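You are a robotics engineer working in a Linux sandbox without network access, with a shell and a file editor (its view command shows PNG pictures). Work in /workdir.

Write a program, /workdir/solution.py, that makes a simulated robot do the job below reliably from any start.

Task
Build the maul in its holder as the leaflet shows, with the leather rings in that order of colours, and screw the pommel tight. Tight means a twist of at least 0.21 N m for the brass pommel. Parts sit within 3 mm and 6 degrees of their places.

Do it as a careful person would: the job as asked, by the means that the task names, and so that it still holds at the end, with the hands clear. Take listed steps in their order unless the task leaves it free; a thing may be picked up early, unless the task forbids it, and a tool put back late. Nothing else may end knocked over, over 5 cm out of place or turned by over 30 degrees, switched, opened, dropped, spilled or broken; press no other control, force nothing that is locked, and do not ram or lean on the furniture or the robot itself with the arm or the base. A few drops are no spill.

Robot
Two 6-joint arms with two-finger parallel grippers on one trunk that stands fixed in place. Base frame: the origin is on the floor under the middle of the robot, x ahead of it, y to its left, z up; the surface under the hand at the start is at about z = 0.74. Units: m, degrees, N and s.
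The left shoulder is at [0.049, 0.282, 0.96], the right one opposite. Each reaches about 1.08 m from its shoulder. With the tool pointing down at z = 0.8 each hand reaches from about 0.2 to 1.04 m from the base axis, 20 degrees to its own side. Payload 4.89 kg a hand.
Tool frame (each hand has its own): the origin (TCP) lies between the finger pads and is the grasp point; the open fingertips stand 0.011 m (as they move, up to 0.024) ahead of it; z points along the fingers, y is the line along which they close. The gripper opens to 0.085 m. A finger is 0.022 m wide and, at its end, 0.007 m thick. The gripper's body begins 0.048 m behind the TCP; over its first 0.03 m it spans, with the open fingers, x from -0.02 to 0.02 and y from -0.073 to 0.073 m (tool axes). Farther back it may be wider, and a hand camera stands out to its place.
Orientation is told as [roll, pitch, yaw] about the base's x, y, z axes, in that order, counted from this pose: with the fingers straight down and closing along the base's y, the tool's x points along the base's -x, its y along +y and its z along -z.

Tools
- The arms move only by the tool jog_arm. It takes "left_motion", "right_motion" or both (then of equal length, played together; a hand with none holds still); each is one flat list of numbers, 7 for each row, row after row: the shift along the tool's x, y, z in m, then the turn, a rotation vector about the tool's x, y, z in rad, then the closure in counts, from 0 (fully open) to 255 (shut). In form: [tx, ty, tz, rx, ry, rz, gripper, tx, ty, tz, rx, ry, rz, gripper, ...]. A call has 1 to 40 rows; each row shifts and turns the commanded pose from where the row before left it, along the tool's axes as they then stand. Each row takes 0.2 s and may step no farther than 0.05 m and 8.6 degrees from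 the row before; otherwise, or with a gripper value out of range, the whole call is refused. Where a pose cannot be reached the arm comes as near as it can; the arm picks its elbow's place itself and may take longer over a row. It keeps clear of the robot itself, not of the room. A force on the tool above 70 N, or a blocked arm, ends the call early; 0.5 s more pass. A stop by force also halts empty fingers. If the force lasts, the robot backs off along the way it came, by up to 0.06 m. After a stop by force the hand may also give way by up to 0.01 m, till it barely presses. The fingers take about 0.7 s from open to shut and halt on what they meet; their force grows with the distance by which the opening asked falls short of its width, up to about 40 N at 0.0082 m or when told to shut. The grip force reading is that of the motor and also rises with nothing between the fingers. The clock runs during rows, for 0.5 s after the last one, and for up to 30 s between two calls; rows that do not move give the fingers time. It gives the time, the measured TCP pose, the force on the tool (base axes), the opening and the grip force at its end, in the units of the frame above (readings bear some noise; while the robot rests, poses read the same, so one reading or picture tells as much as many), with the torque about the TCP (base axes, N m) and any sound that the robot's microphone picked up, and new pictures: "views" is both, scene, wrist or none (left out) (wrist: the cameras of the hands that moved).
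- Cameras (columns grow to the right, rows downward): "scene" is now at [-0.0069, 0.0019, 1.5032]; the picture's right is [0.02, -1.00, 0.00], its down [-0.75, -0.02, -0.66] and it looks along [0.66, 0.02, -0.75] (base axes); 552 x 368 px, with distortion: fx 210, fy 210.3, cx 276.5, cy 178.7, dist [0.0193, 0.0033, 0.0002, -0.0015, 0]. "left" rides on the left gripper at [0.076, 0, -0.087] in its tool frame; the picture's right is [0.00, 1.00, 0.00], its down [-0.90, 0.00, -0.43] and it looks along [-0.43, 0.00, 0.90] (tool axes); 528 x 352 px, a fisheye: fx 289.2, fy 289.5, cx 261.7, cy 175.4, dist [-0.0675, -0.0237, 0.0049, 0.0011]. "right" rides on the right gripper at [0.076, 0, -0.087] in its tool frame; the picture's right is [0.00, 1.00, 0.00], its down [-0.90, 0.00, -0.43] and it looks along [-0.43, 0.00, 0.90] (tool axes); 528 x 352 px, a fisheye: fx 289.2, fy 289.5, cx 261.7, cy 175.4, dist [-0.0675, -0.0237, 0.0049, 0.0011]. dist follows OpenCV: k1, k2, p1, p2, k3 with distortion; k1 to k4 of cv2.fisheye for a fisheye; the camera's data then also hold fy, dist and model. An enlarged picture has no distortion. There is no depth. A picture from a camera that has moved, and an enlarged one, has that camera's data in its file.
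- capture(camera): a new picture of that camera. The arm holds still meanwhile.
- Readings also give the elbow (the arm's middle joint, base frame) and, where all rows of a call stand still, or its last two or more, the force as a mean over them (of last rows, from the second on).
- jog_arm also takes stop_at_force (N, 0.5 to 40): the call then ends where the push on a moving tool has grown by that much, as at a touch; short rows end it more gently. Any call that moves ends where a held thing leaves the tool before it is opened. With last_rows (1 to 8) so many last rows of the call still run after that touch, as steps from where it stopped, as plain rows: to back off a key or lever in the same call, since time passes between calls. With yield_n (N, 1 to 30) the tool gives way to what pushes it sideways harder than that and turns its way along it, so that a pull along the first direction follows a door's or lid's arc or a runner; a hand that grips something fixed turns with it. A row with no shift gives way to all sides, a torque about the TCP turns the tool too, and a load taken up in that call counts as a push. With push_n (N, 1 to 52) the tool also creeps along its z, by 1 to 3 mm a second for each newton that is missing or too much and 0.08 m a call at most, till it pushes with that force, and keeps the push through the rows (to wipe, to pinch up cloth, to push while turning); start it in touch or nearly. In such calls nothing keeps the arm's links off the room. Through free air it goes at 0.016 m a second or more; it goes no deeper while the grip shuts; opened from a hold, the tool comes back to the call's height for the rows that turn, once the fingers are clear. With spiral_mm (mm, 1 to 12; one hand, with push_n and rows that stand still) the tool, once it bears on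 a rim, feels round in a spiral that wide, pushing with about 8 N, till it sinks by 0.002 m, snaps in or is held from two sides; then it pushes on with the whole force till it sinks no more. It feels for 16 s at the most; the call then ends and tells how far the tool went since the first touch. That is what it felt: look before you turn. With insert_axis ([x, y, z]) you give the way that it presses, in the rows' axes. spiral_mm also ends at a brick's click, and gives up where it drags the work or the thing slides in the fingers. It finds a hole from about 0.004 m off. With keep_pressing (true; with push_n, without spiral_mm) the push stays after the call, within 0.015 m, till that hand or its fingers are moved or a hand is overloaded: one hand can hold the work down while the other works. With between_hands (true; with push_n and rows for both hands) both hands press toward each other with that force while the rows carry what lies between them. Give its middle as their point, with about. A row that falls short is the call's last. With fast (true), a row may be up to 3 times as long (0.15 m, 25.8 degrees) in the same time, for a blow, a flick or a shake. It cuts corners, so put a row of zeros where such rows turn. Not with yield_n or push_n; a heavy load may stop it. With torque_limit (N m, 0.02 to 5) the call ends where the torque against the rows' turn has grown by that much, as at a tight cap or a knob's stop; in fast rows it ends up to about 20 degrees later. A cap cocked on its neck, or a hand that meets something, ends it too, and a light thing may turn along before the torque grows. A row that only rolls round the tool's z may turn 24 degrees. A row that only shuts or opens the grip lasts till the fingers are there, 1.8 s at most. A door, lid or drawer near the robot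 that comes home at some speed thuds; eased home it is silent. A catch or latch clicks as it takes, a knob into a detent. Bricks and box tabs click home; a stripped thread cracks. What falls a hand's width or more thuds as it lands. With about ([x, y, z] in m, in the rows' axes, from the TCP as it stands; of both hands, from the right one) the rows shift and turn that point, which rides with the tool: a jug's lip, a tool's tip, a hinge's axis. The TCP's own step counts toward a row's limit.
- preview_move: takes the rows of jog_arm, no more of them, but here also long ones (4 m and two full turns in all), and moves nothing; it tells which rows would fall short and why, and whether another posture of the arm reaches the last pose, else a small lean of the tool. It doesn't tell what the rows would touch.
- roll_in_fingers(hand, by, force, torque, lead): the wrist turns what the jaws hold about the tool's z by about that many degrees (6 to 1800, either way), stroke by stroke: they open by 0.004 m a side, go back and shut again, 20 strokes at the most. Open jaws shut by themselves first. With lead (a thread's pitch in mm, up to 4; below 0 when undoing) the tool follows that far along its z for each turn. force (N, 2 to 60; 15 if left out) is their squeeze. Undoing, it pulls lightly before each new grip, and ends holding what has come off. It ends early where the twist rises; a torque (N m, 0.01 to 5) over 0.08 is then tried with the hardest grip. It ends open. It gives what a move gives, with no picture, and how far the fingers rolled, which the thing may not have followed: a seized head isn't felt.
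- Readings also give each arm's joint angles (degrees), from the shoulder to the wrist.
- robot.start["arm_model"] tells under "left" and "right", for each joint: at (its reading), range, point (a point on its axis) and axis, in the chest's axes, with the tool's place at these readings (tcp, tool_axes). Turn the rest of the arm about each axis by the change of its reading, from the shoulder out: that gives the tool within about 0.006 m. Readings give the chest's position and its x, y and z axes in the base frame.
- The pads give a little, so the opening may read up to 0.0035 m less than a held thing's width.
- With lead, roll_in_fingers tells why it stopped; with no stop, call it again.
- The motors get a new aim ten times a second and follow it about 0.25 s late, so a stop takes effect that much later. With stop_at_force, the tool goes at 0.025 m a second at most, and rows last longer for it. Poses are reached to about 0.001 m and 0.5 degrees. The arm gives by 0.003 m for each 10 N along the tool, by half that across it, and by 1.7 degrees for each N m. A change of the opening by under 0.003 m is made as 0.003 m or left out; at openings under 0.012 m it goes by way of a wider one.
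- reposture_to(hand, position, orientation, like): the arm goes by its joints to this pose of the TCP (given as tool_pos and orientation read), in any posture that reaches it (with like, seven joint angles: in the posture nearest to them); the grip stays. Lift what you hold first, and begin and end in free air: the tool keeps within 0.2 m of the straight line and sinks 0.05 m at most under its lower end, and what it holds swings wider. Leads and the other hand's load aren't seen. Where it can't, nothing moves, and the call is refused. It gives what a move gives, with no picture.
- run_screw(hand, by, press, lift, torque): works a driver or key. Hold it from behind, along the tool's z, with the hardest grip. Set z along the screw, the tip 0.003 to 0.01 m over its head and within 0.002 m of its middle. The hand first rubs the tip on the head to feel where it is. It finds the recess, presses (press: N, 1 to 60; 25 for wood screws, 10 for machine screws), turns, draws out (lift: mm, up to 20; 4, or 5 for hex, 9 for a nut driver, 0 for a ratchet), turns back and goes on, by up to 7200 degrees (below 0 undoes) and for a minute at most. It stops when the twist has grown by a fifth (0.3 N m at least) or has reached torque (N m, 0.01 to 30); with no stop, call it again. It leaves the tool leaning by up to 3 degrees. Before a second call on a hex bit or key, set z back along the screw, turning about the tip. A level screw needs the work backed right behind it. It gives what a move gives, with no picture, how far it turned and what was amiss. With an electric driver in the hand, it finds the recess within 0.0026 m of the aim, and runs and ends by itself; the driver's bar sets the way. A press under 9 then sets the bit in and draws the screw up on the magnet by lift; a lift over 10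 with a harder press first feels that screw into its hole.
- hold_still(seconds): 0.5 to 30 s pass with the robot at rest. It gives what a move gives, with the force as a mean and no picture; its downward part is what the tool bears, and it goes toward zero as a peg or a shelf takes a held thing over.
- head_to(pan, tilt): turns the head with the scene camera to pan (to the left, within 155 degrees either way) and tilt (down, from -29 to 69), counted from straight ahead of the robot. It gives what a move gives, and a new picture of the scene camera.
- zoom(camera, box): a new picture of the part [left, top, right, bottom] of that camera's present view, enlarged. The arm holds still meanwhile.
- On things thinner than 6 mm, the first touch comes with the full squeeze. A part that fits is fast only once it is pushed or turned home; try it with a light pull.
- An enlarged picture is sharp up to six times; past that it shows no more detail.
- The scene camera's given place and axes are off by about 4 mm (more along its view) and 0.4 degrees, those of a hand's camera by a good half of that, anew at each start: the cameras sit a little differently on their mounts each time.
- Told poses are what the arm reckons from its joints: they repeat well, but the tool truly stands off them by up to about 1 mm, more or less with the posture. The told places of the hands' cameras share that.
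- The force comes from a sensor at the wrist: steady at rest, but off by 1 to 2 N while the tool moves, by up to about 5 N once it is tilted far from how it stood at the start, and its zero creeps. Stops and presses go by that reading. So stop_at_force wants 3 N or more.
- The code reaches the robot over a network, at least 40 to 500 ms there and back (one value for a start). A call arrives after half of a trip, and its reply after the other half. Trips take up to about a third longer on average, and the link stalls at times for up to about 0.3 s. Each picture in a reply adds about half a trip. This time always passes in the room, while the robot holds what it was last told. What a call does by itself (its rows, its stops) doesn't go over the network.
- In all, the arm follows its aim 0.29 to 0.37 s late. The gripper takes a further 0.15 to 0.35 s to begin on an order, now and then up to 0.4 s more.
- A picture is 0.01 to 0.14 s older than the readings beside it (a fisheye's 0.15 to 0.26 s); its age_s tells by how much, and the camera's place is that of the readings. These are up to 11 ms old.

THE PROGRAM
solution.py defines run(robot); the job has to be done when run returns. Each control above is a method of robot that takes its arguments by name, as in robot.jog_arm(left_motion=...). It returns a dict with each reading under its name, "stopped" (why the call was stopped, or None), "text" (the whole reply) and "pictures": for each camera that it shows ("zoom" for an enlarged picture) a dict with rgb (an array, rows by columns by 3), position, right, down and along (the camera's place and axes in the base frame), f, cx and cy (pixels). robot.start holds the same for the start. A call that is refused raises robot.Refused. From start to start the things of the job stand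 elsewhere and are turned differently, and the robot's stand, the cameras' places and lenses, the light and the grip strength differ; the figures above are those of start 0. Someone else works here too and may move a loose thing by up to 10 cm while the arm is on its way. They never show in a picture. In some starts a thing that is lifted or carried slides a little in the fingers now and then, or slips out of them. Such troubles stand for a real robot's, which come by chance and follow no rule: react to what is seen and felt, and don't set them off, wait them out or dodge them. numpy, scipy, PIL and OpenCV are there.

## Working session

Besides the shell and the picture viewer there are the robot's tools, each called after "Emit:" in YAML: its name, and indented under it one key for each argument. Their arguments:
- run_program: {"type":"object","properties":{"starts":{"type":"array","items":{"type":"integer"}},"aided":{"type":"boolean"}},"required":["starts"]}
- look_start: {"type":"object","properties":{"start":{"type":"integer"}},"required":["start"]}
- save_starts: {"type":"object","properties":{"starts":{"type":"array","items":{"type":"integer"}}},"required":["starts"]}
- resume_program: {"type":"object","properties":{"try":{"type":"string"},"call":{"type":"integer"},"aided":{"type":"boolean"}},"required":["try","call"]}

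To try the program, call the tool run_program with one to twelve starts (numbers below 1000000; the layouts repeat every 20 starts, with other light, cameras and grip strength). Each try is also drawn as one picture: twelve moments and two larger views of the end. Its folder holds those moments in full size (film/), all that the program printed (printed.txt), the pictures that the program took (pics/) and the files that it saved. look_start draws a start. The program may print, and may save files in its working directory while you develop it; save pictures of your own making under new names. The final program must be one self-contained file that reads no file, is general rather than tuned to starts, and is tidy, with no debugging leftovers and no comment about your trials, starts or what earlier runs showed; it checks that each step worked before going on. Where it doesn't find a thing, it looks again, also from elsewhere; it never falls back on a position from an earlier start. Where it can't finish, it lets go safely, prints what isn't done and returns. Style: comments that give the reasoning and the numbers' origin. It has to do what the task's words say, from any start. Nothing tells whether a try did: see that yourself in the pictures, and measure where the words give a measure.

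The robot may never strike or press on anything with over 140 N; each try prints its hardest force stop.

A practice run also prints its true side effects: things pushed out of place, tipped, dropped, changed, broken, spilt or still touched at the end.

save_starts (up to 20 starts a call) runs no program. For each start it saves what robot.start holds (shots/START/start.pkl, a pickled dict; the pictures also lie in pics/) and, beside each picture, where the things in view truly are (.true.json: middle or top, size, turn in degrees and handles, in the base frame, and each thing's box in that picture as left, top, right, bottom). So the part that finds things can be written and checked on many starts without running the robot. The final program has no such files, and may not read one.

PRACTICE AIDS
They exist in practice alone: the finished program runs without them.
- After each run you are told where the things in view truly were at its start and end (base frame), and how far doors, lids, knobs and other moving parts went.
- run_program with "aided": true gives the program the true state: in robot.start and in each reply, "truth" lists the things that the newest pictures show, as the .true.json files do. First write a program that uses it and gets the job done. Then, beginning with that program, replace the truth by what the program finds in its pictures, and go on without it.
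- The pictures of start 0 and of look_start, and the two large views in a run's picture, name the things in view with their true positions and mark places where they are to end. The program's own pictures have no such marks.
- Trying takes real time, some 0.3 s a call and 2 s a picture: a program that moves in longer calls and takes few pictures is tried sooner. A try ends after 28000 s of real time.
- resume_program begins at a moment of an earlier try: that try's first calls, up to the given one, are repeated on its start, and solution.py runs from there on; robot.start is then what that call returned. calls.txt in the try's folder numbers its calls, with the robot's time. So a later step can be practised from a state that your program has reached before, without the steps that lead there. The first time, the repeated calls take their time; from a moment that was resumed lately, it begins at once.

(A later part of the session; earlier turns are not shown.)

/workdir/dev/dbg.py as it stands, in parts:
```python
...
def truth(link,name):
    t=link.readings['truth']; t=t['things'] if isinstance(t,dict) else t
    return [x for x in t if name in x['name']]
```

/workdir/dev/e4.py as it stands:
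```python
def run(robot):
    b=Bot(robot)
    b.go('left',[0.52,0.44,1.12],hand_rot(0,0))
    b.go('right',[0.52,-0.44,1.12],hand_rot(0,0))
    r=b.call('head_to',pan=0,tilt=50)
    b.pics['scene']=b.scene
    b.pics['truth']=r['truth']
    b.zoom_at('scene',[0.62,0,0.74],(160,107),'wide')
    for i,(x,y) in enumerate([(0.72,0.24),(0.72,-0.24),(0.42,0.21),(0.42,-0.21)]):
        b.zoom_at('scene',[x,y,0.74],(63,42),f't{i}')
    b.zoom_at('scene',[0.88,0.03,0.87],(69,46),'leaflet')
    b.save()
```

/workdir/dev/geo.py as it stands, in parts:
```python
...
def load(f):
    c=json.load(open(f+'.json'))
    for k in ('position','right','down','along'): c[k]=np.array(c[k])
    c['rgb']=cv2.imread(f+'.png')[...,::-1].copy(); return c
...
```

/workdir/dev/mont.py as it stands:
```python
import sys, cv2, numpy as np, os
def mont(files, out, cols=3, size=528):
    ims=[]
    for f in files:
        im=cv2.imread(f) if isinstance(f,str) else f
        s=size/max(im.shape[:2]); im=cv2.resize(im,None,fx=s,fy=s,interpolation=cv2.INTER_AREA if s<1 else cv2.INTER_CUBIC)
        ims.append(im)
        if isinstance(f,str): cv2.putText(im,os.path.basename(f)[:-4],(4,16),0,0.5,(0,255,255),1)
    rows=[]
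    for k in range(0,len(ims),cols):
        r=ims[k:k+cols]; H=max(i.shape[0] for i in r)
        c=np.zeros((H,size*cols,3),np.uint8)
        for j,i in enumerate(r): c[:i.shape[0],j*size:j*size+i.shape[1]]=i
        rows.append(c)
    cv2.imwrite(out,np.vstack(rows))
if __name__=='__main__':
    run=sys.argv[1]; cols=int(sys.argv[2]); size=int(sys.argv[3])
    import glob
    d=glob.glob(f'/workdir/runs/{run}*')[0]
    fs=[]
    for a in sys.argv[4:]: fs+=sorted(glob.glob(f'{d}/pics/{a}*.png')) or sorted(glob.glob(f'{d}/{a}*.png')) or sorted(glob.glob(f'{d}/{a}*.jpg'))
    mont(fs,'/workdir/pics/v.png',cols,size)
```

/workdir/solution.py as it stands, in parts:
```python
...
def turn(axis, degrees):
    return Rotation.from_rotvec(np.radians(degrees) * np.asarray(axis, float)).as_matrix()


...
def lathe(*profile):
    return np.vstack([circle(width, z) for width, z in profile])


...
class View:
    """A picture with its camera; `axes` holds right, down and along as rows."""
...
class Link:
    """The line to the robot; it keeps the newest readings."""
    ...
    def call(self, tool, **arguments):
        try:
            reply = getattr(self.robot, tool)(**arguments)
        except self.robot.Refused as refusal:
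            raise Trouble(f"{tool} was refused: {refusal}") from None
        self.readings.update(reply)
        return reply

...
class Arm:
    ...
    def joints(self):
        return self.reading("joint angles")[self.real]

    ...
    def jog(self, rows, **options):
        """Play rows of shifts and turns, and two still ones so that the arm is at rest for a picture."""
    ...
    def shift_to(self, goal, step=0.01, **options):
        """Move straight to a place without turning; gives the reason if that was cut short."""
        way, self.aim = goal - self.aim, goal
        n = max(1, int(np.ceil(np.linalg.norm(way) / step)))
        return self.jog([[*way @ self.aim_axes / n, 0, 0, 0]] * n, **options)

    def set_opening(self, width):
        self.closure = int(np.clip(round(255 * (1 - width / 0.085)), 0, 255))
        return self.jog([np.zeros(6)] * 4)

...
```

View /workdir/runs/010_start0/film.png

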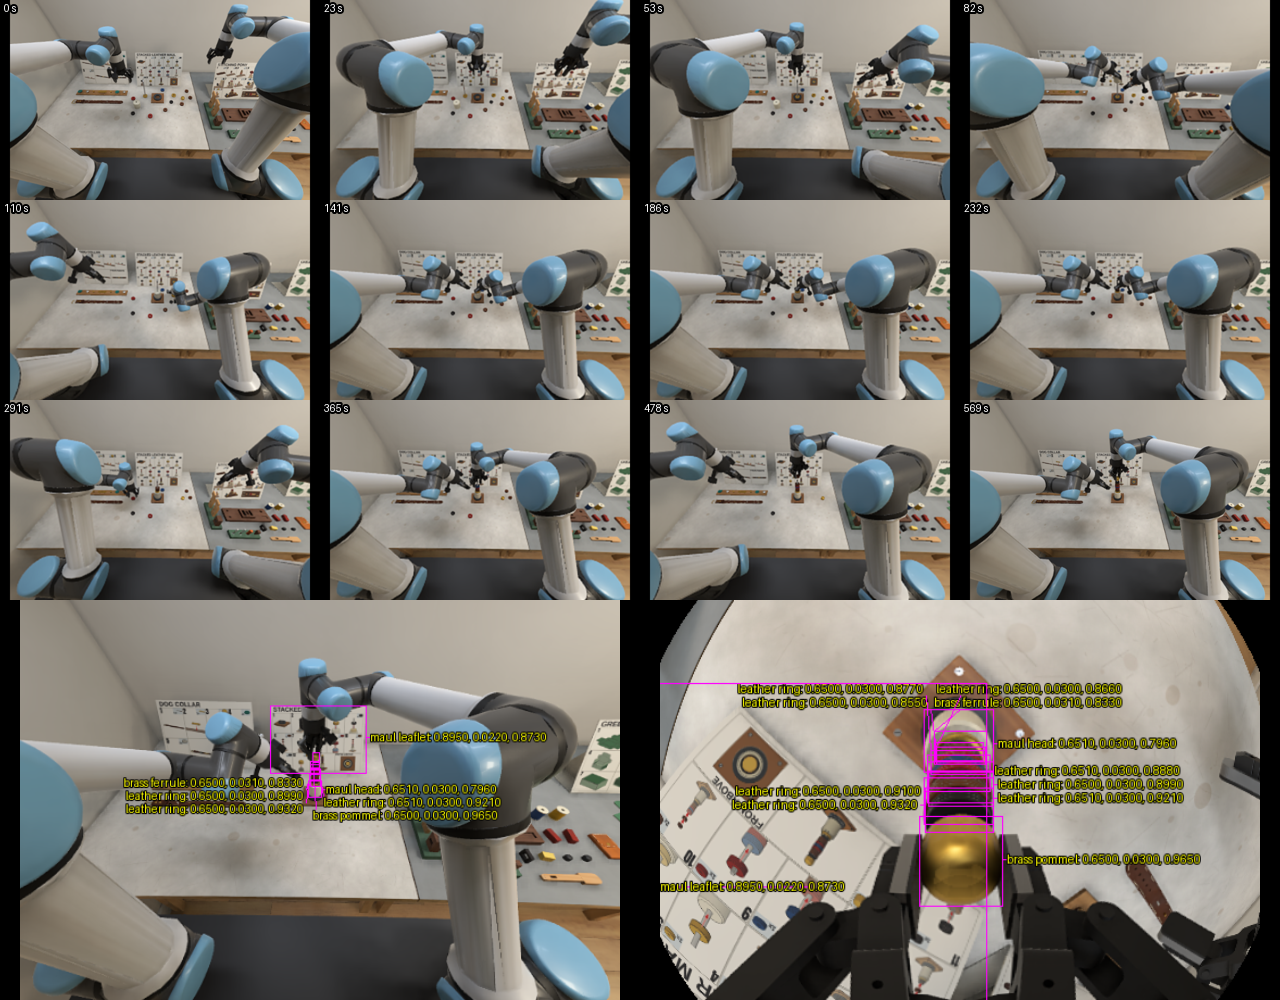

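```bash
cd /workdir; grep -iE "sound|thud|click" runs/010_start0/printed.txt | cut -c1-300 | head; sed -n 1,32p runs/010_start0/printed.txt | cut -c1-150; python3 dev/mont.py 010 5 330 fit001 fit002 fit003 fit004 fit005 fit006 fit011 fit012 fit013 fit014 fit015 fit016 fit021 fit022 fit023 fit024 fit025 fit026 fit043 fit044
```

```text
===== head 36 0
#1 53.0 jog_ r [ 499.8 -360.3 1080.1] [0.0, -20.0, 29.9] F [0.05, -0.42, 0.39] T [0.11, 0.01, 0.04] w 0.0851 0.1   
#2 57.3 jog_ l [552.  194.  852.4] [-0.1, -36.0, -0.1] F [2.46, -0.68, 1.04] T [0.14, 0.33, 0.07] w 0.0724 0.0   
   fit001 head sup 0.66 at [558.76 193.86 739.72] d [ 1.76 -0.14 -0.28] rot [0. 0. 0.]
#4 59.1 jog_ l [553.5 194.  812.7] [-0.1, -36.0, -0.1] F [2.07, -0.97, 0.63] T [0.21, 0.27, 0.12] w 0.0724 0.0   
   fit002 head sup 0.67 at [558.43 194.08 740.05] d [-0.33  0.22  0.33] rot [0. 0. 0.]
#6 61.2 jog_ l [553.7 193.3 792.9] [-0.1, -36.0, -0.1] F [3.13, 0.07, 0.56] T [0.05, 0.4, 0.01] w 0.0724 0.0 {'stop_at_force': 6}  
#7 63.8 jog_ l [553.7 193.2 793. ] [0.0, -36.0, -0.1] F [3.2, 0.02, 0.52] T [0.06, 0.39, 0.02] w 0.0532 39.0   
#8 66.1 jog_ l [553.8 192.3 842.5] [-0.1, -36.0, -0.1] F [2.32, -0.83, -1.38] T [0.17, 0.27, 0.08] w 0.0532 38.9   
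#9 70.2 jog_ l [ 646.1   32.6 1029. ] [-0.3, -36.0, -44.6] F [1.54, 0.5, -0.81] T [0.02, 0.22, -0.11] w 0.0532 39.5   
#10 73.6 jog_ r [564.9 -54.2 981.4] [0.2, -35.9, 44.8] F [0.18, -0.37, 0.94] T [0.08, -0.02, 0.06] w 0.0851 0.0   
   fit003 head sup 0.78 at [649.12  29.37 976.32] d [-0.79 -0.46  0.18] rot [ 0.02 -0.01  0.  ]
   fit004 other sup 0.92 at [654.14  27.78 946.59] d [ 4.14 -2.22 -4.41] rot [0. 0. 0.]
   fit005 head sup 0.90 at [648.15  30.06 976.54] d [-1.76  0.23  0.4 ] rot [ 0.21  0.21 -0.  ]
   fit006 other sup 0.90 at [651.4   31.3  950.87] d [ 1.4   1.3  -0.13] rot [0. 0. 0.]
off [2.69 0.67] gaps [29.73 25.67]
#14 75.7 jog_ l [ 649.1   33.6 1024.3] [-0.3, -35.9, -44.6] F [1.54, 0.06, -0.29] T [0.1, 0.21, -0.06] w 0.0532 39.7   
   fit007 head sup 0.74 at [652.44  29.75 971.53] d [-0.41 -1.05  0.1 ] rot [-0.02  0.02 -0.  ]
   fit008 other sup 0.97 at [654.71  27.07 946.04] d [ 4.71 -2.93 -4.96] rot [0. 0. 0.]
   fit009 head sup 0.90 at [651.24  31.04 974.13] d [-1.6   0.24  2.7 ] rot [0.11 0.11 0.  ]
   fit010 other sup 0.90 at [651.69  31.67 950.79] d [ 1.69  1.67 -0.21] rot [0. 0. 0.]
off [-0.27 -0.09] gaps [25.49 23.35]
#17 78.0 jog_ l [ 648.1   33.7 1004.3] [-0.3, -36.0, -44.6] F [2.31, 0.23, 0.33] T [0.1, 0.39, -0.12] w 0.0532 39.6   
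#18 82.4 jog_ l [648.9  32.7 989. ] [-0.3, -35.9, -44.6] F [2.09, 0.36, 0.04] T [0.12, 0.37, -0.12] w 0.0532 39.5 {'stop_at_force': 4}  
entered 11.952343706697622 None
#19 90.3 jog_ l [649.1  32.6 820.8] [-0.3, -36.0, -44.6] F [1.93, 0.47, 0.09] T [0.11, 0.35, -0.13] w 0.0532 39.4 {'stop_at_force': 15}  
#20 92.3 jog_ l [649.   32.8 818.1] [-0.2, -36.0, -44.6] F [2.6, 0.0, 1.6] T [0.13, 0.34, -0.15] w 0.0532 39.6 {'stop_at_force': 4} stopped in row 7 (
depth 182.85234370669755 of 186.99999999999994
#21 94.8 jog_ l [649.   32.8 818.1] [-0.2, -36.0, -44.6] F [2.39, 0.21, 1.65] T [0.11, 0.36, -0.12] w 0.0744 0.0   
#22 97.1 jog_ l [614.1  68.3 827.5] [-0.2, -36.0, -44.6] F [2.29, -0.2, 1.7] T [0.17, 0.37, -0.09] w 0.0744 0.0   
#23 100.0 jog_ l [564.5 114.7 981.2] [-0.1, -36.2, -45.1] F [1.93, -0.24, 1.01] T [0.19, 0.33, -0.1] w 0.0744 0.0   
===== ferrule 36 0
```

View /workdir/pics/v.png

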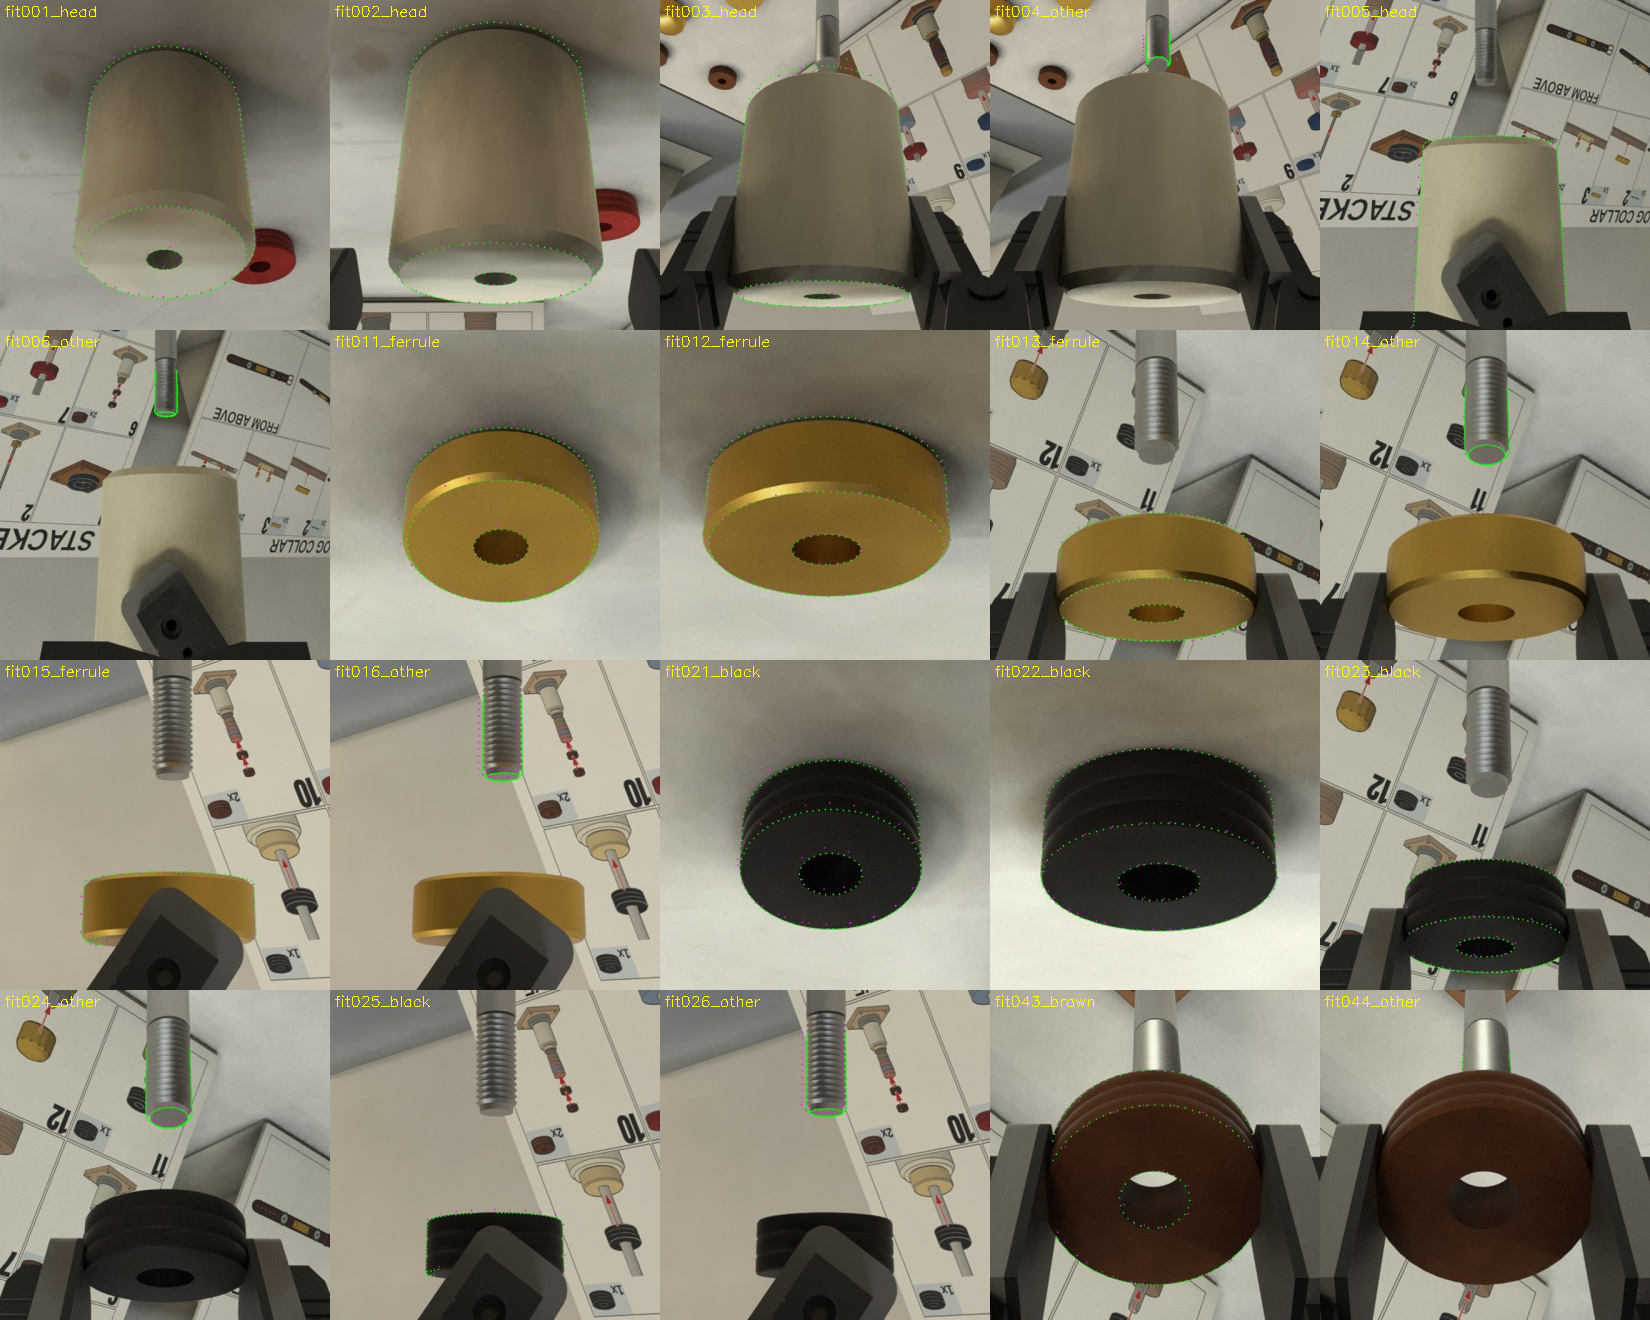

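```bash
cd /workdir; tail -3 runs/010_start0/calls.txt; python3 dev/mont.py 010 3 500 fit111 fit112 fit113 fit115 fit117 fit119; cat > dev/e8.py <<'E'
def run(robot):
    now=dict(robot.start); robot.start=pickle.load(open('/workdir/shots/0/start.pkl','rb'))
    L=Link(robot); l,r=Arm(L,'left'),Arm(L,'right'); L.scene=View(L.readings['pictures']['scene'])
    L.readings.update(now)
    for a in (l,r): a.aim,a.aim_axes=a.position,a.axes
    r.closure=int(round(255*(1-0.023/0.085)))
    tip=np.array([0.65,0.03,0.951])
    def look():
        v=l.look(tip+lathe((0.05,-0.03),(0.05,0.03))); print([x for x in truth(L,'pommel')])
    look()
    st=r.shift_to(r.position-Z*0.012,0.001,stop_at_force=4); look()
    for k in range(5):
        x=L.call('roll_in_fingers',hand='right',by=720 if k==0 else 1800,lead=1.5,torque=0.3,force=20); print({k:v for k,v in x.items() if not k.startswith(('left','right','chest','pictures','truth','text'))}); look()
        if x['stopped']: break
E
cat src/[a-d]_*.py dev/dbg.py dev/e8.py > solution.py
```

```text
288 567.4 s zoom
289 567.6 s zoom
290 569.3 s jog_arm
```

View /workdir/pics/v.png

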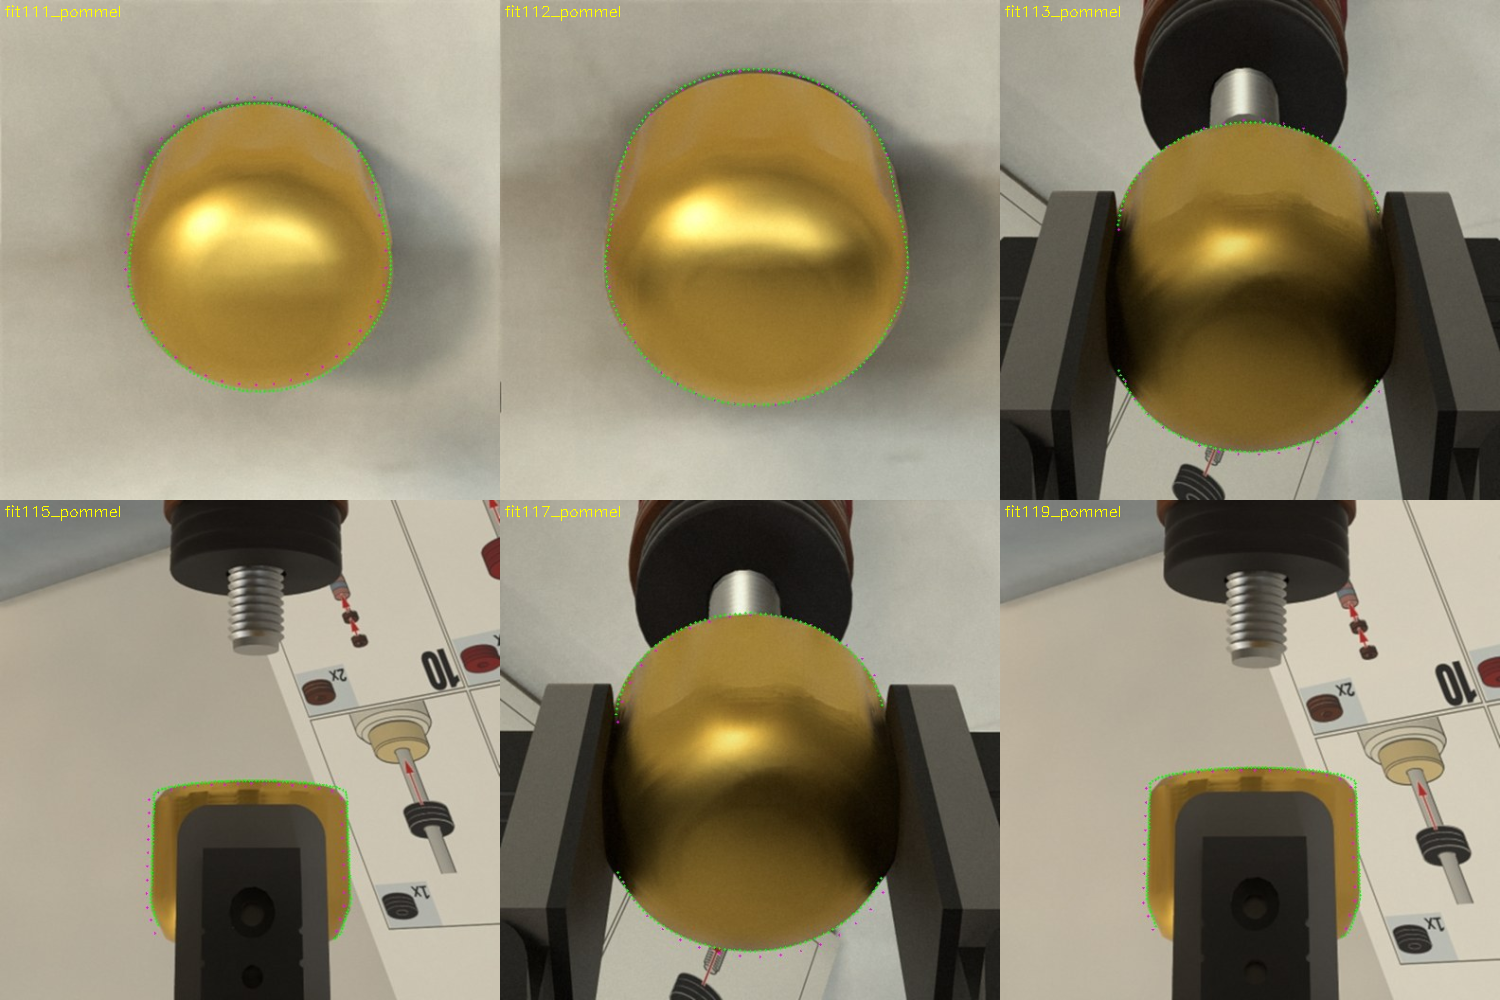

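Emit:
resume_program:
  try: "010_start0"
  call: 290
  aided: true

```text
start 0: the program ran to its end; ended at 742 s after 9 calls; force stops 0; side effects: none; picture: runs/011_start0/film.png
truly, at the start (base frame, m): core rod middle [0.671, 0.141, 0.84], turned -3.0 degrees; maul head middle [0.557, 0.194, 0.771], turned -12.0 degrees; brass ferrule middle [0.684, -0.113, 0.746], turned 171.0 degrees; leather ring middle [0.607, -0.087, 0.745], turned -33.0 degrees; leather ring middle [0.525, -0.035, 0.745], turned -28.0 degrees; leather ring middle [0.587, -0.174, 0.745], turned -97.0 degrees; leather ring middle [0.64, 0.242, 0.745], turned 89.0 degrees; leather ring middle [0.75, -0.012, 0.745], turned -103.0 degrees; leather ring middle [0.465, 0.081, 0.745], turned -145.0 degrees; leather ring middle [0.739, -0.236, 0.745], turned -126.0 degrees; leather ring middle [0.659, -0.257, 0.745], turned 123.0 degrees; leather ring middle [0.488, 0.218, 0.745], turned 24.0 degrees; brass pommel middle [0.648, -0.189, 0.752], turned 16.0 degrees; pony jaw middle [0.558, -0.389, 0.831], turned -90.0 degrees; silver concho middle [0.705, 0.332, 0.762], turned 90.0 degrees; pony jaw middle [0.48, -0.389, 0.831], turned -90.0 degrees
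truly, at the end (base frame, m): core rod middle [0.65, 0.03, 0.852], turned -31.0 degrees; maul head middle [0.65, 0.03, 0.796], turned -58.0 degrees; brass ferrule middle [0.65, 0.031, 0.833], turned -146.0 degrees; leather ring middle [0.65, 0.03, 0.844], turned 10.0 degrees; leather ring middle [0.65, 0.03, 0.855], turned 17.0 degrees; leather ring middle [0.65, 0.03, 0.866], turned -61.0 degrees; leather ring middle [0.65, 0.03, 0.877], turned 43.0 degrees; leather ring middle [0.65, 0.03, 0.888], turned -112.0 degrees; leather ring middle [0.65, 0.03, 0.899], turned 170.0 degrees; leather ring middle [0.65, 0.03, 0.91], turned -82.0 degrees; leather ring middle [0.65, 0.03, 0.921], turned 167.0 degrees; leather ring middle [0.65, 0.03, 0.932], turned -23.0 degrees; brass pommel middle [0.65, 0.03, 0.95], turned 33.0 degrees; maul leaflet middle [0.895, 0.022, 0.873], turned -89.0 degrees; silver concho middle [0.705, 0.332, 0.762], turned 90.0 degrees; leather rosette middle [0.705, 0.394, 0.759], turned -90.0 degrees
[{'name': 'brass pommel', 'centre': [0.65, 0.03, 0.965], 'size': [0.032, 0.032, 0.024], 'yaw': 61.0, 'tilt': 0, 'foot_top_z': [0.953, 0.977]}]
#2 571.8 jog_ r [649.9  30.4 975.2] [0.0, 0.3, 45.3] F [0.0, 0.3, -2.8] T [-0.03, 0.05, 0.03] w 0.0304 31.1 {'stop_at_force': 4} stopped in row 8 (right hand): the force on the tool changed by as much as was asked; the commanded pose now lies on the row's line, as far along as the tool got ["stopped in row 8 (right hand): the force on the tool changed by as much as was asked; the commanded pose now lies on the row's line, as far along as the tool got"]
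[{'name': 'brass pommel', 'centre': [0.65, 0.03, 0.959], 'size': [0.032, 0.032, 0.024], 'yaw': 61.0, 'tilt': 0, 'foot_top_z': [0.947, 0.971]}]
#4 625.6 roll r [649.8  29.8 972. ] [-0.4, 0.0, 44.8] F [0.42, -0.2, -0.35] T [-0.01, 0.08, 0.01] w 0.0473 0.1 {'hand': 'right', 'by': 720, 'lead': 1.5, 'torque': 0.3, 'force': 20}  ['fingers rolled: 720.0', 'strokes: 6']
{'stopped': None, 'time_s': 625.6, 'head pan, tilt': [1.4, 48.6], 'fingers rolled': 720.0, 'strokes': 6}
[{'name': 'brass pommel', 'centre': [0.65, 0.03, 0.956], 'size': [0.032, 0.032, 0.024], 'yaw': 60.0, 'tilt': 0, 'foot_top_z': [0.944, 0.968]}]
#6 693.6 roll r [650.5  30.5 966.9] [-0.8, 0.2, -125.0] F [-1.04, -0.31, -0.29] T [0.07, -0.15, 0.01] w 0.0473 0.0 {'hand': 'right', 'by': 1800, 'lead': 1.5, 'torque': 0.3, 'force': 20}  ['fingers rolled: 1070.0', 'strokes: 7']
{'stopped': None, 'time_s': 693.6, 'head pan, tilt': [1.4, 48.6], 'fingers rolled': 1070.0, 'strokes': 7}
[{'name': 'brass pommel', 'centre': [0.65, 0.03, 0.951], 'size': [0.032, 0.032, 0.024], 'yaw': 70.0, 'tilt': 0, 'foot_top_z': [0.939, 0.963]}]
#8 741.3 roll r [650.7  29.7 965.8] [0.5, 0.3, 16.3] F [0.21, -0.92, -0.02] T [0.13, 0.04, 0.01] w 0.0473 0.1 {'hand': 'right', 'by': 1800, 'lead': 1.5, 'torque': 0.3, 'force': 20} the twist at the wrist rose to the torque asked for ['fingers rolled: 388.0', 'strokes: 5', 'stopped: the twist at the wrist rose to the torque asked for']
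{'stopped': 'the twist at the wrist rose to the torque asked for', 'time_s': 741.3, 'head pan, tilt': [1.4, 48.6], 'fingers rolled': 388.0, 'strokes': 5}
[{'name': 'brass pommel', 'centre': [0.65, 0.03, 0.95], 'size': [0.032, 0.032, 0.024], 'yaw': 33.0, 'tilt': 0, 'foot_top_z': [0.938, 0.962]}]
```

```bash
cd /workdir; ls -l --time-style=full-iso runs/010_start0/ | awk '{print $7,$9}' | sed -n '2,8p;20p;40p;60p;80p;100p;118,130p'; ls -l --time-style=full-iso runs/011_start0/ runs/011_start0/pics | awk '{print $7,$9}' | head -30; ls -l --time-style=full-iso dev/e7.py dev/e8.py; ls -ld --time-style=full-iso runs/007* runs/008*| awk '{print $7,$9}' | sort; ls -l --time-style=full-iso dev/e4.py dev/e5.py; nproc; ps aux | head -20
```

```text
00:00:00.000000000 calls.txt
04:57:52.159831123 film
00:00:00.000000000 film.png
04:46:31.792224049 fit001_head.jpg
04:46:33.892368984 fit002_head.jpg
04:46:47.910576558 fit003_head.jpg
04:46:47.949093706 fit004_other.jpg
04:47:37.302581404 fit016_other.jpg
04:49:11.831322490 fit036_other.jpg
04:50:51.853466248 fit056_other.jpg
04:53:35.502949524 fit076_other.jpg
04:55:35.294546524 fit096_other.jpg
04:57:22.785904797 fit114_other.jpg
04:57:23.998069814 fit115_pommel.jpg
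04:57:24.031696592 fit116_other.jpg
04:57:26.759364780 fit117_pommel.jpg
04:57:26.776693289 fit118_other.jpg
04:57:27.569482471 fit119_pommel.jpg
04:57:27.603782539 fit120_other.jpg
04:57:27.607830226 fits.pkl
04:57:27.498938506 pics
04:57:29.068036612 printed.txt
04:45:54.874763769 solution.py
 
 
00:00:00.000000000 calls.txt
05:27:45.867896682 film
00:00:00.000000000 film.png
05:27:32.481442100 pics
05:27:32.491896193 printed.txt
04:59:57.682307564 solution.py
 
 
 
00:00:00.000000000 340_zoom.json
00:00:00.000000000 340_zoom.png
00:00:00.000000000 342_zoom.json
00:00:00.000000000 342_zoom.png
00:00:00.000000000 345_zoom.json
00:00:00.000000000 345_zoom.png
00:00:00.000000000 348_zoom.json
00:00:00.000000000 348_zoom.png
00:00:00.000000000 351_zoom.json
00:00:00.000000000 351_zoom.png
-rw-r--r-- 1 agent agent 4847 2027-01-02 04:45:36.545046532 +0000 dev/e7.py
-rw-r--r-- 1 agent agent  831 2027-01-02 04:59:14.734651564 +0000 dev/e8.py
04:29:53.279769761 runs/007_start2
04:29:53.467769768 runs/007_start12
04:29:54.871769820 runs/007_start0
04:29:56.547769881 runs/007_start13
04:30:07.739770290 runs/007_start15
04:30:09.327770348 runs/007_start17
04:30:11.555770429 runs/007_start18
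04:30:11.879770441 runs/007_start1
04:30:24.603770906 runs/007_start3
04:30:24.699770910 runs/007_start9
04:30:25.015770921 runs/007_start7
04:30:25.127770925 runs/007_start5
04:33:20.559777337 runs/008_start9
04:33:21.391777368 runs/008_start0
04:33:26.339777549 runs/008_start13
-rw-r--r-- 1 agent agent  490 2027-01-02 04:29:28.534471730 +0000 dev/e4.py
-rw-r--r-- 1 agent agent 1690 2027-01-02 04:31:14.718800391 +0000 dev/e5.py
2
USER       PID %CPU %MEM    VSZ   RSS TTY      STAT START   TIME COMMAND
root         1  0.2  0.3  64952 13100 ?        S<Ll 04:00   0:11 /process_api --firecracker-init --addr 0.0.0.0:2024 --max-ws-buffer-size 32768 --block-local-connections --log-vsock-port 5002 --control-vsock-port 5001 --listen-vsock-port 2024 --tcp-readiness-only --auth-required
root         2  0.0  0.0      0     0 ?        S    04:00   0:00 [kthreadd]
root         3  0.0  0.0      0     0 ?        S    04:00   0:00 [pool_workqueue_release]
root         4  0.0  0.0      0     0 ?        I<   04:00   0:00 [kworker/R-rcu_gp]
root         5  0.0  0.0      0     0 ?        I<   04:00   0:00 [kworker/R-sync_wq]
root         6  0.0  0.0      0     0 ?        I<   04:00   0:00 [kworker/R-kvfree_rcu_reclaim]
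root         7  0.0  0.0      0     0 ?        I<   04:00   0:00 [kworker/R-slub_flushwq]
root         8  0.0  0.0      0     0 ?        I<   04:00   0:00 [kworker/R-netns]
root        10  0.0  0.0      0     0 ?        I<   04:00   0:00 [kworker/0:0H-kblockd]
root        11  0.0  0.0      0     0 ?        I    04:00   0:00 [kworker/0:1-virtio_vsock]
root        13  0.0  0.0      0     0 ?        I<   04:00   0:00 [kworker/R-mm_percpu_wq]
root        14  0.0  0.0      0     0 ?        S    04:00   0:00 [ksoftirqd/0]
root        15  0.0  0.0      0     0 ?        I    04:00   0:00 [rcu_preempt]
root        16  0.0  0.0      0     0 ?        S    04:00   0:00 [rcu_exp_par_gp_kthread_worker/0]
root        17  0.0  0.0      0     0 ?        S    04:00   0:00 [rcu_exp_gp_kthread_worker]
root        18  0.0  0.0      0     0 ?        S    04:00   0:00 [migration/0]
root        19  0.0  0.0      0     0 ?        I<   04:00   0:00 [kworker/R-vmap_drain]
root        20  0.0  0.0      0     0 ?        I<   04:00   0:00 [kworker/R-vmap_drain_helpers]
root        21  0.0  0.0      0     0 ?        S    04:00   0:00 [cpuhp/0]
```

View /workdir/runs/011_start0/film.png

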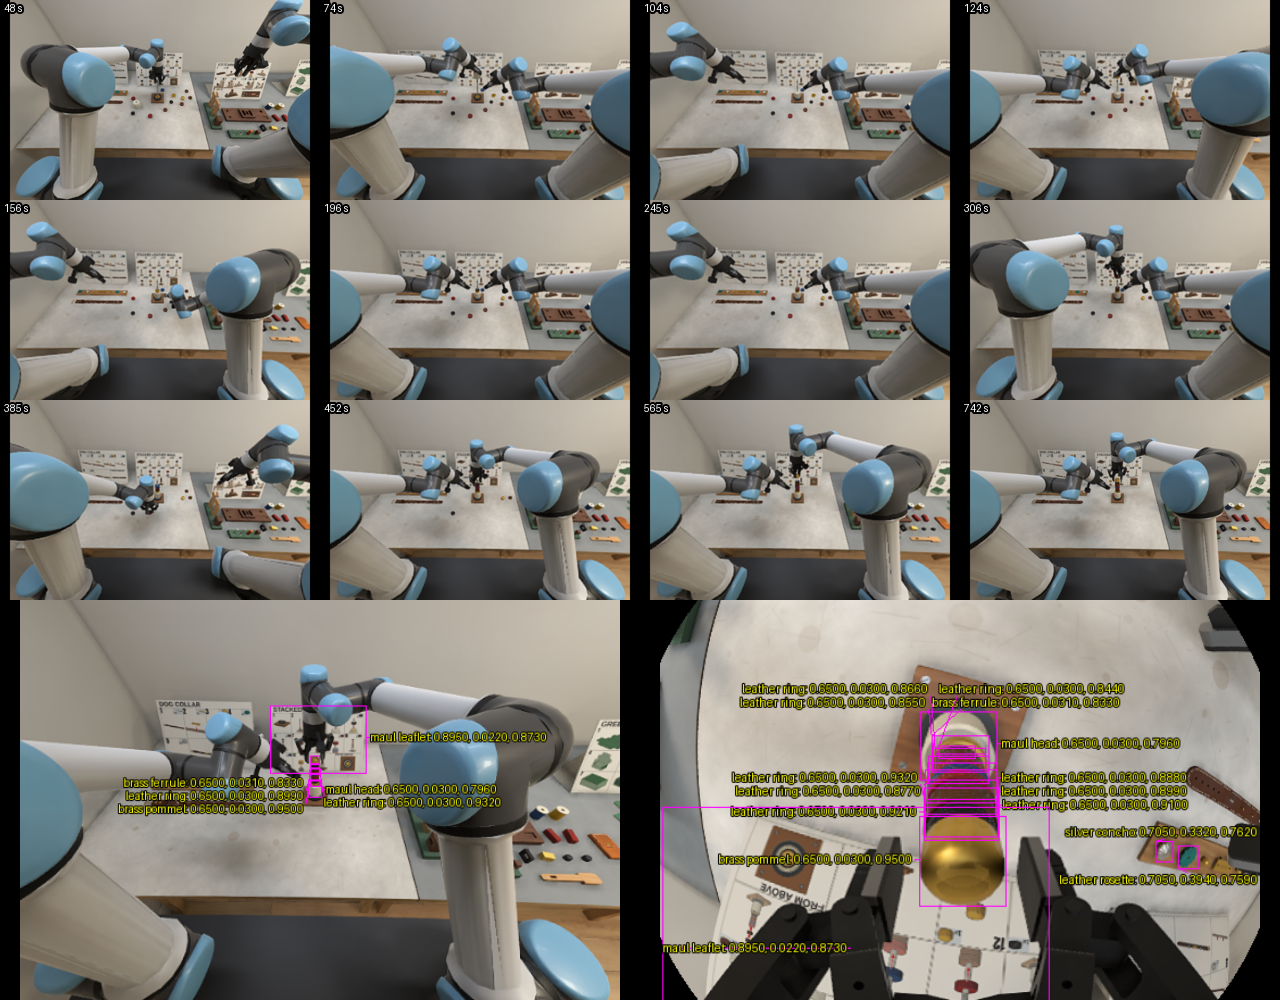

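```bash
cd /workdir; python3 -c "
import pickle;s=pickle.load(open('shots/0/start.pkl','rb'));print(s['arm_model']['right']['range'],s['arm_model']['right']['at'])"
cat > dev/e8.py <<'E'
def run(robot):
    now=dict(robot.start); robot.start=pickle.load(open('/workdir/shots/0/start.pkl','rb'))
    L=Link(robot); l,r=Arm(L,'left'),Arm(L,'right'); L.scene=View(L.readings['pictures']['scene'])
    L.readings.update(now)
    for a in (l,r): a.aim,a.aim_axes=a.position,a.axes
    r.closure=int(round(255*(1-0.023/0.085)))
    tip=np.array([0.65,0.03,0.951]); t0=time.time()
    def look():
        v=l.look(tip+lathe((0.05,-0.03),(0.05,0.03))); print([(x['foot_top_z'],x['yaw']) for x in truth(L,'pommel')],r.joints[5],'real',time.time()-t0,flush=True)
    st=r.shift_to(r.position-Z*0.012,0.001,stop_at_force=4)
    def roll(deg,lead,per=23.5,**kw):
        n=int(np.ceil(abs(deg)/per)); row=[0,0,lead*deg/360/n/1000,0,0,np.radians(deg/n)]
        r.aim=r.aim-Z*lead*deg/360/1000; r.aim_axes=r.aim_axes@turn(Z,deg)
        return r.jog([row]*n,**kw)
    left=1950; kw={}
    while left>1:
        d=min(left,335-r.joints[5])
        try: roll(d,1.5,torque_limit=0.12,**kw)
        except Trouble as e:
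            print(e); kw=dict(fast=True); r.aim,r.aim_axes=r.position,r.axes; roll(d,1.5,torque_limit=0.12,**kw)
        left-=d; look()
        r.set_opening(0.042); roll(-335-r.joints[5] if left>1 else -150-r.joints[5],0); r.set_opening(0.022)
    for k in range(3):
        st=roll(150,1.5,per=4,torque_limit=0.1); look()
        if st: break
    for k in range(8):
        roll(4,1.5,per=2); print(r.joints[5])
    look()
E
cat src/[a-d]_*.py dev/dbg.py dev/e8.py > solution.py
```

```text
[[-170.0, 170.0], [-95.0, 112.0], [0.0, 0.0], [2.0, 164.0], [-66.0, 273.0], [-170.0, 170.0], [-175.0, 175.0]] [-7.5, 17.05, 0.0, 79.67, 96.82, 90.15, -7.58]
```

Emit:
resume_program:
  try: "010_start0"
  call: 290
  aided: true

```text
start 0: the program ran to its end; ended at 667 s after 41 calls; force stops 0; side effects: maul pommel is still touched; picture: runs/012_start0/film.png
truly, at the start (base frame, m): core rod middle [0.671, 0.141, 0.84], turned -3.0 degrees; maul head middle [0.557, 0.194, 0.771], turned -12.0 degrees; brass ferrule middle [0.684, -0.113, 0.746], turned 171.0 degrees; leather ring middle [0.607, -0.087, 0.745], turned -33.0 degrees; leather ring middle [0.525, -0.035, 0.745], turned -28.0 degrees; leather ring middle [0.587, -0.174, 0.745], turned -97.0 degrees; leather ring middle [0.64, 0.242, 0.745], turned 89.0 degrees; leather ring middle [0.75, -0.012, 0.745], turned -103.0 degrees; leather ring middle [0.465, 0.081, 0.745], turned -145.0 degrees; leather ring middle [0.739, -0.236, 0.745], turned -126.0 degrees; leather ring middle [0.659, -0.257, 0.745], turned 123.0 degrees; leather ring middle [0.488, 0.218, 0.745], turned 24.0 degrees; brass pommel middle [0.648, -0.189, 0.752], turned 16.0 degrees; pony jaw middle [0.558, -0.389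, 0.831], turned -90.0 degrees; silver concho middle [0.705, 0.332, 0.762], turned 90.0 degrees; pony jaw middle [0.48, -0.389, 0.831], turned -90.0 degrees
truly, at the end (base frame, m): core rod middle [0.654, 0.022, 0.853], turned -30.0 degrees; maul head middle [0.652, 0.026, 0.797], turned -57.0 degrees; brass ferrule middle [0.653, 0.024, 0.834], turned -145.0 degrees; leather ring middle [0.654, 0.022, 0.846], turned 11.0 degrees; leather ring middle [0.654, 0.021, 0.857], turned 18.0 degrees; leather ring middle [0.654, 0.02, 0.868], turned -60.0 degrees; leather ring middle [0.655, 0.019, 0.878], turned 44.0 degrees; leather ring middle [0.656, 0.018, 0.889], turned -111.0 degrees; leather ring middle [0.656, 0.017, 0.9], turned 171.0 degrees; leather ring middle [0.657, 0.016, 0.911], turned -81.0 degrees; leather ring middle [0.657, 0.015, 0.922], turned 168.0 degrees; leather ring middle [0.657, 0.014, 0.933], turned -21.0 degrees; brass pommel middle [0.658, 0.013, 0.953], turned -137.0 degrees; maul leaflet middle [0.895, 0.022, 0.873], turned -89.0 degrees; silver concho middle [0.705, 0.332, 0.762], turned 90.0 degrees; leather rosette middle [0.705, 0.394, 0.759], turned -90.0 degrees
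  28.7 970.2] [-0.2, -0.2, -148.7] F [-0.21, 0.24, -0.58] T [-0.02, 0.02, 0.01] w 0.042 0.0   
#20 619.7 jog_ r [650.2  31.1 970. ] [-0.2, -0.1, -157.5] F [0.6, -0.3, -0.4] T [0.05, 0.09, 0.02] w 0.042 0.0   
#21 622.0 jog_ r [650.3  31.  970. ] [-0.2, -0.1, -157.6] F [0.44, -0.85, -0.52] T [0.04, 0.0, 0.03] w 0.0312 34.0   
#22 623.7 jog_ r [650.4  31.  969.8] [-0.1, 0.0, 136.7] F [0.2, -0.62, 0.1] T [0.03, -0.02, 0.01] w 0.0312 34.0 {'torque_limit': 0.12}  
[([0.941, 0.965], -171.0)] -109.8 real 286.3595564365387
#24 626.2 jog_ r [650.4  30.9 969.8] [-0.1, 0.0, 136.8] F [0.17, -0.19, -0.15] T [0.04, -0.02, 0.02] w 0.0416 0.0   
#25 627.8 jog_ r [650.4  31.  969.7] [-0.1, 0.0, 177.2] F [0.07, -0.18, -0.72] T [-0.02, -0.05, 0.01] w 0.0416 0.0   
#26 630.1 jog_ r [650.4  30.9 969.8] [-0.1, 0.0, 177.2] F [-0.34, -0.83, -0.74] T [0.06, -0.04, 0.01] w 0.0308 34.1   
#27 641.7 jog_ r [650.2  30.6 969.3] [-0.1, 0.1, 26.9] F [-0.89, -0.13, -0.38] T [0.02, -0.12, 0.02] w 0.0308 33.7 {'torque_limit': 0.1}  
[([0.941, 0.965], 41.0)] 0.1 real 430.8597402572632
#29 652.2 jog_ r [650.7  30.8 968.7] [-0.1, 0.0, -123.2] F [-0.35, -0.22, -3.52] T [0.02, -0.05, 0.05] w 0.0308 33.9 {'torque_limit': 0.1}  
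[([0.94, 0.964], -109.0)] 150.1 real 532.3836059570312
#31 654.7 jog_ r [651.3  29.6 968.5] [-0.4, 0.0, -148.5] F [-1.0, 0.4, -2.8] T [0.12, 0.11, 0.03] w 0.0304 34.2 {'torque_limit': 0.1}  
[([0.94, 0.964], -135.0)] 175.2 real 561.8464267253876
#33 656.4 jog_ r [651.9  27.2 968.8] [-0.9, 0.1, -148.9] F [-0.66, 0.99, -2.9] T [0.19, 0.12, 0.03] w 0.0304 33.5   
175.3
#34 657.9 jog_ r [653.1  25.2 969.1] [-1.4, 0.1, -149.3] F [-0.48, 2.27, -1.87] T [0.05, 0.19, 0.06] w 0.0304 34.0   
175.3
#35 659.5 jog_ r [654.2  23.3 969.1] [-1.9, 0.0, -149.3] F [-0.86, 1.79, -3.01] T [0.2, 0.17, 0.05] w 0.0304 33.2   
174.9
#36 661.0 jog_ r [655.3  20.8 969.1] [-2.5, 0.0, -149.7] F [-0.82, 2.15, -3.4] T [0.21, 0.24, 0.05] w 0.0304 33.0   
175.0
#37 662.5 jog_ r [656.5  18.2 969.4] [-2.8, -0.1, -150.1] F [-1.19, 2.41, -2.08] T [0.28, 0.22, 0.04] w 0.0304 33.0   
175.0
#38 664.0 jog_ r [657.6  15.8 969.5] [-3.5, -0.1, -150.6] F [-0.29, 2.22, -0.23] T [0.27, 0.33, 0.06] w 0.0304 33.3   
175.0
#39 665.6 jog_ r [658.3  14.9 969.6] [-3.7, -0.1, -150.5] F [-1.19, 3.1, 0.18] T [0.32, 0.28, 0.07] w 0.0304 33.2   
174.9
#40 667.1 jog_ r [658.9  11.8 969.5] [-4.3, -0.2, -151.3] F [-0.95, 2.67, -0.67] T [0.41, 0.36, 0.06] w 0.0304 33.7   
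175.2
[([0.939, 0.967], -137.0)] 175.2 real 710.5985298156738
```

```bash
cd /workdir; cut -c1-260 runs/012*/printed.txt | head -24
```

```text
#1 571.6 jog_ r [650.1  30.3 975.2] [0.0, 0.3, 45.3] F [-0.7, -0.2, -2.6] T [0.03, -0.05, 0.03] w 0.0304 31.6 {'stop_at_force': 4} stopped in row 8 (right hand): the force on the tool changed by as much as was asked; the commanded pose now lies on the row's li
#2 574.5 jog_ r [650.9  29.4 974.8] [-0.3, 0.0, -148.4] F [-1.2, 1.2, 0.8] T [0.03, 0.07, 0.03] w 0.0304 31.6 {'torque_limit': 0.12}  
[([0.946, 0.97], -133.0)] 175.2 real 40.25989365577698
#4 577.2 jog_ r [650.9  29.4 974.8] [-0.3, 0.0, -148.4] F [-0.19, 0.42, 0.57] T [0.02, 0.02, 0.02] w 0.042 0.1   
#5 581.2 jog_ r [649.9  31.  974.8] [0.0, -0.1, -157.4] F [-0.2, -0.1, 0.3] T [0.02, -0.02, 0.01] w 0.042 0.0   
#6 583.5 jog_ r [650.   30.9 974.8] [0.0, -0.1, -157.4] F [0.03, -0.49, 0.21] T [0.07, -0.03, 0.01] w 0.0312 34.9   
#7 587.4 jog_ r [651.2  29.5 973.3] [-0.5, 0.0, -148.5] F [-0.7, 2.1, -0.7] T [0.1, 0.13, 0.02] w 0.0312 34.8 {'torque_limit': 0.12}  
[([0.944, 0.969], -124.0)] 175.2 real 101.97846174240112
#9 590.1 jog_ r [651.3  29.4 973.3] [-0.5, 0.0, -148.5] F [0.08, 0.56, -0.66] T [-0.06, 0.05, 0.01] w 0.042 0.1   
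#10 594.0 jog_ r [650.1  30.2 973.1] [-0.2, -0.1, -157.6] F [-0.5, 0.3, -0.6] T [-0.03, -0.07, 0.01] w 0.042 0.2   
#11 596.4 jog_ r [650.2  30.2 973.1] [-0.2, -0.1, -157.7] F [-0.32, 0.54, -0.53] T [-0.05, -0.01, 0.02] w 0.0317 35.6   
#12 600.3 jog_ r [651.4  29.1 971.7] [-0.5, -0.1, -148.8] F [-1.3, 0.4, -0.2] T [0.2, 0.11, 0.04] w 0.0317 36.4 {'torque_limit': 0.12}  
[([0.943, 0.967], -115.0)] 175.5 real 164.51506423950195
#14 602.8 jog_ r [651.4  29.1 971.7] [-0.6, -0.1, -148.8] F [-0.29, -0.32, -0.56] T [0.07, -0.04, 0.02] w 0.042 0.0   
#15 606.8 jog_ r [650.3  30.6 971.6] [-0.1, -0.1, -157.7] F [-0.1, -0.5, -0.3] T [0.07, -0.02, 0.02] w 0.042 0.0   
#16 609.3 jog_ r [650.4  30.5 971.7] [-0.1, -0.1, -157.8] F [0.13, -0.3, -0.38] T [0.03, 0.02, 0.01] w 0.0308 33.2   
#17 613.2 jog_ r [651.2  28.6 970.3] [-0.7, 0.1, -148.8] F [-1.5, 0.9, -0.3] T [0.08, -0.01, 0.03] w 0.0308 32.7 {'torque_limit': 0.12}  
[([0.941, 0.966], -105.0)] 175.3 real 237.0085482597351
#19 615.7 jog_ r [651.2  28.7 970.2] [-0.2, -0.2, -148.7] F [-0.21, 0.24, -0.58] T [-0.02, 0.02, 0.01] w 0.042 0.0   
#20 619.7 jog_ r [650.2  31.1 970. ] [-0.2, -0.1, -157.5] F [0.6, -0.3, -0.4] T [0.05, 0.09, 0.02] w 0.042 0.0   
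#21 622.0 jog_ r [650.3  31.  970. ] [-0.2, -0.1, -157.6] F [0.44, -0.85, -0.52] T [0.04, 0.0, 0.03] w 0.0312 34.0   
#22 623.7 jog_ r [650.4  31.  969.8] [-0.1, 0.0, 136.7] F [0.2, -0.62, 0.1] T [0.03, -0.02, 0.01] w 0.0312 34.0 {'torque_limit': 0.12}  
[([0.941, 0.965], -171.0)] -109.8 real 286.3595564365387
#24 626.2 jog_ r [650.4  30.9 969.8] [-0.1, 0.0, 136.8] F [0.17, -0.19, -0.15] T [0.04, -0.02, 0.02] w 0.0416 0.0   
```

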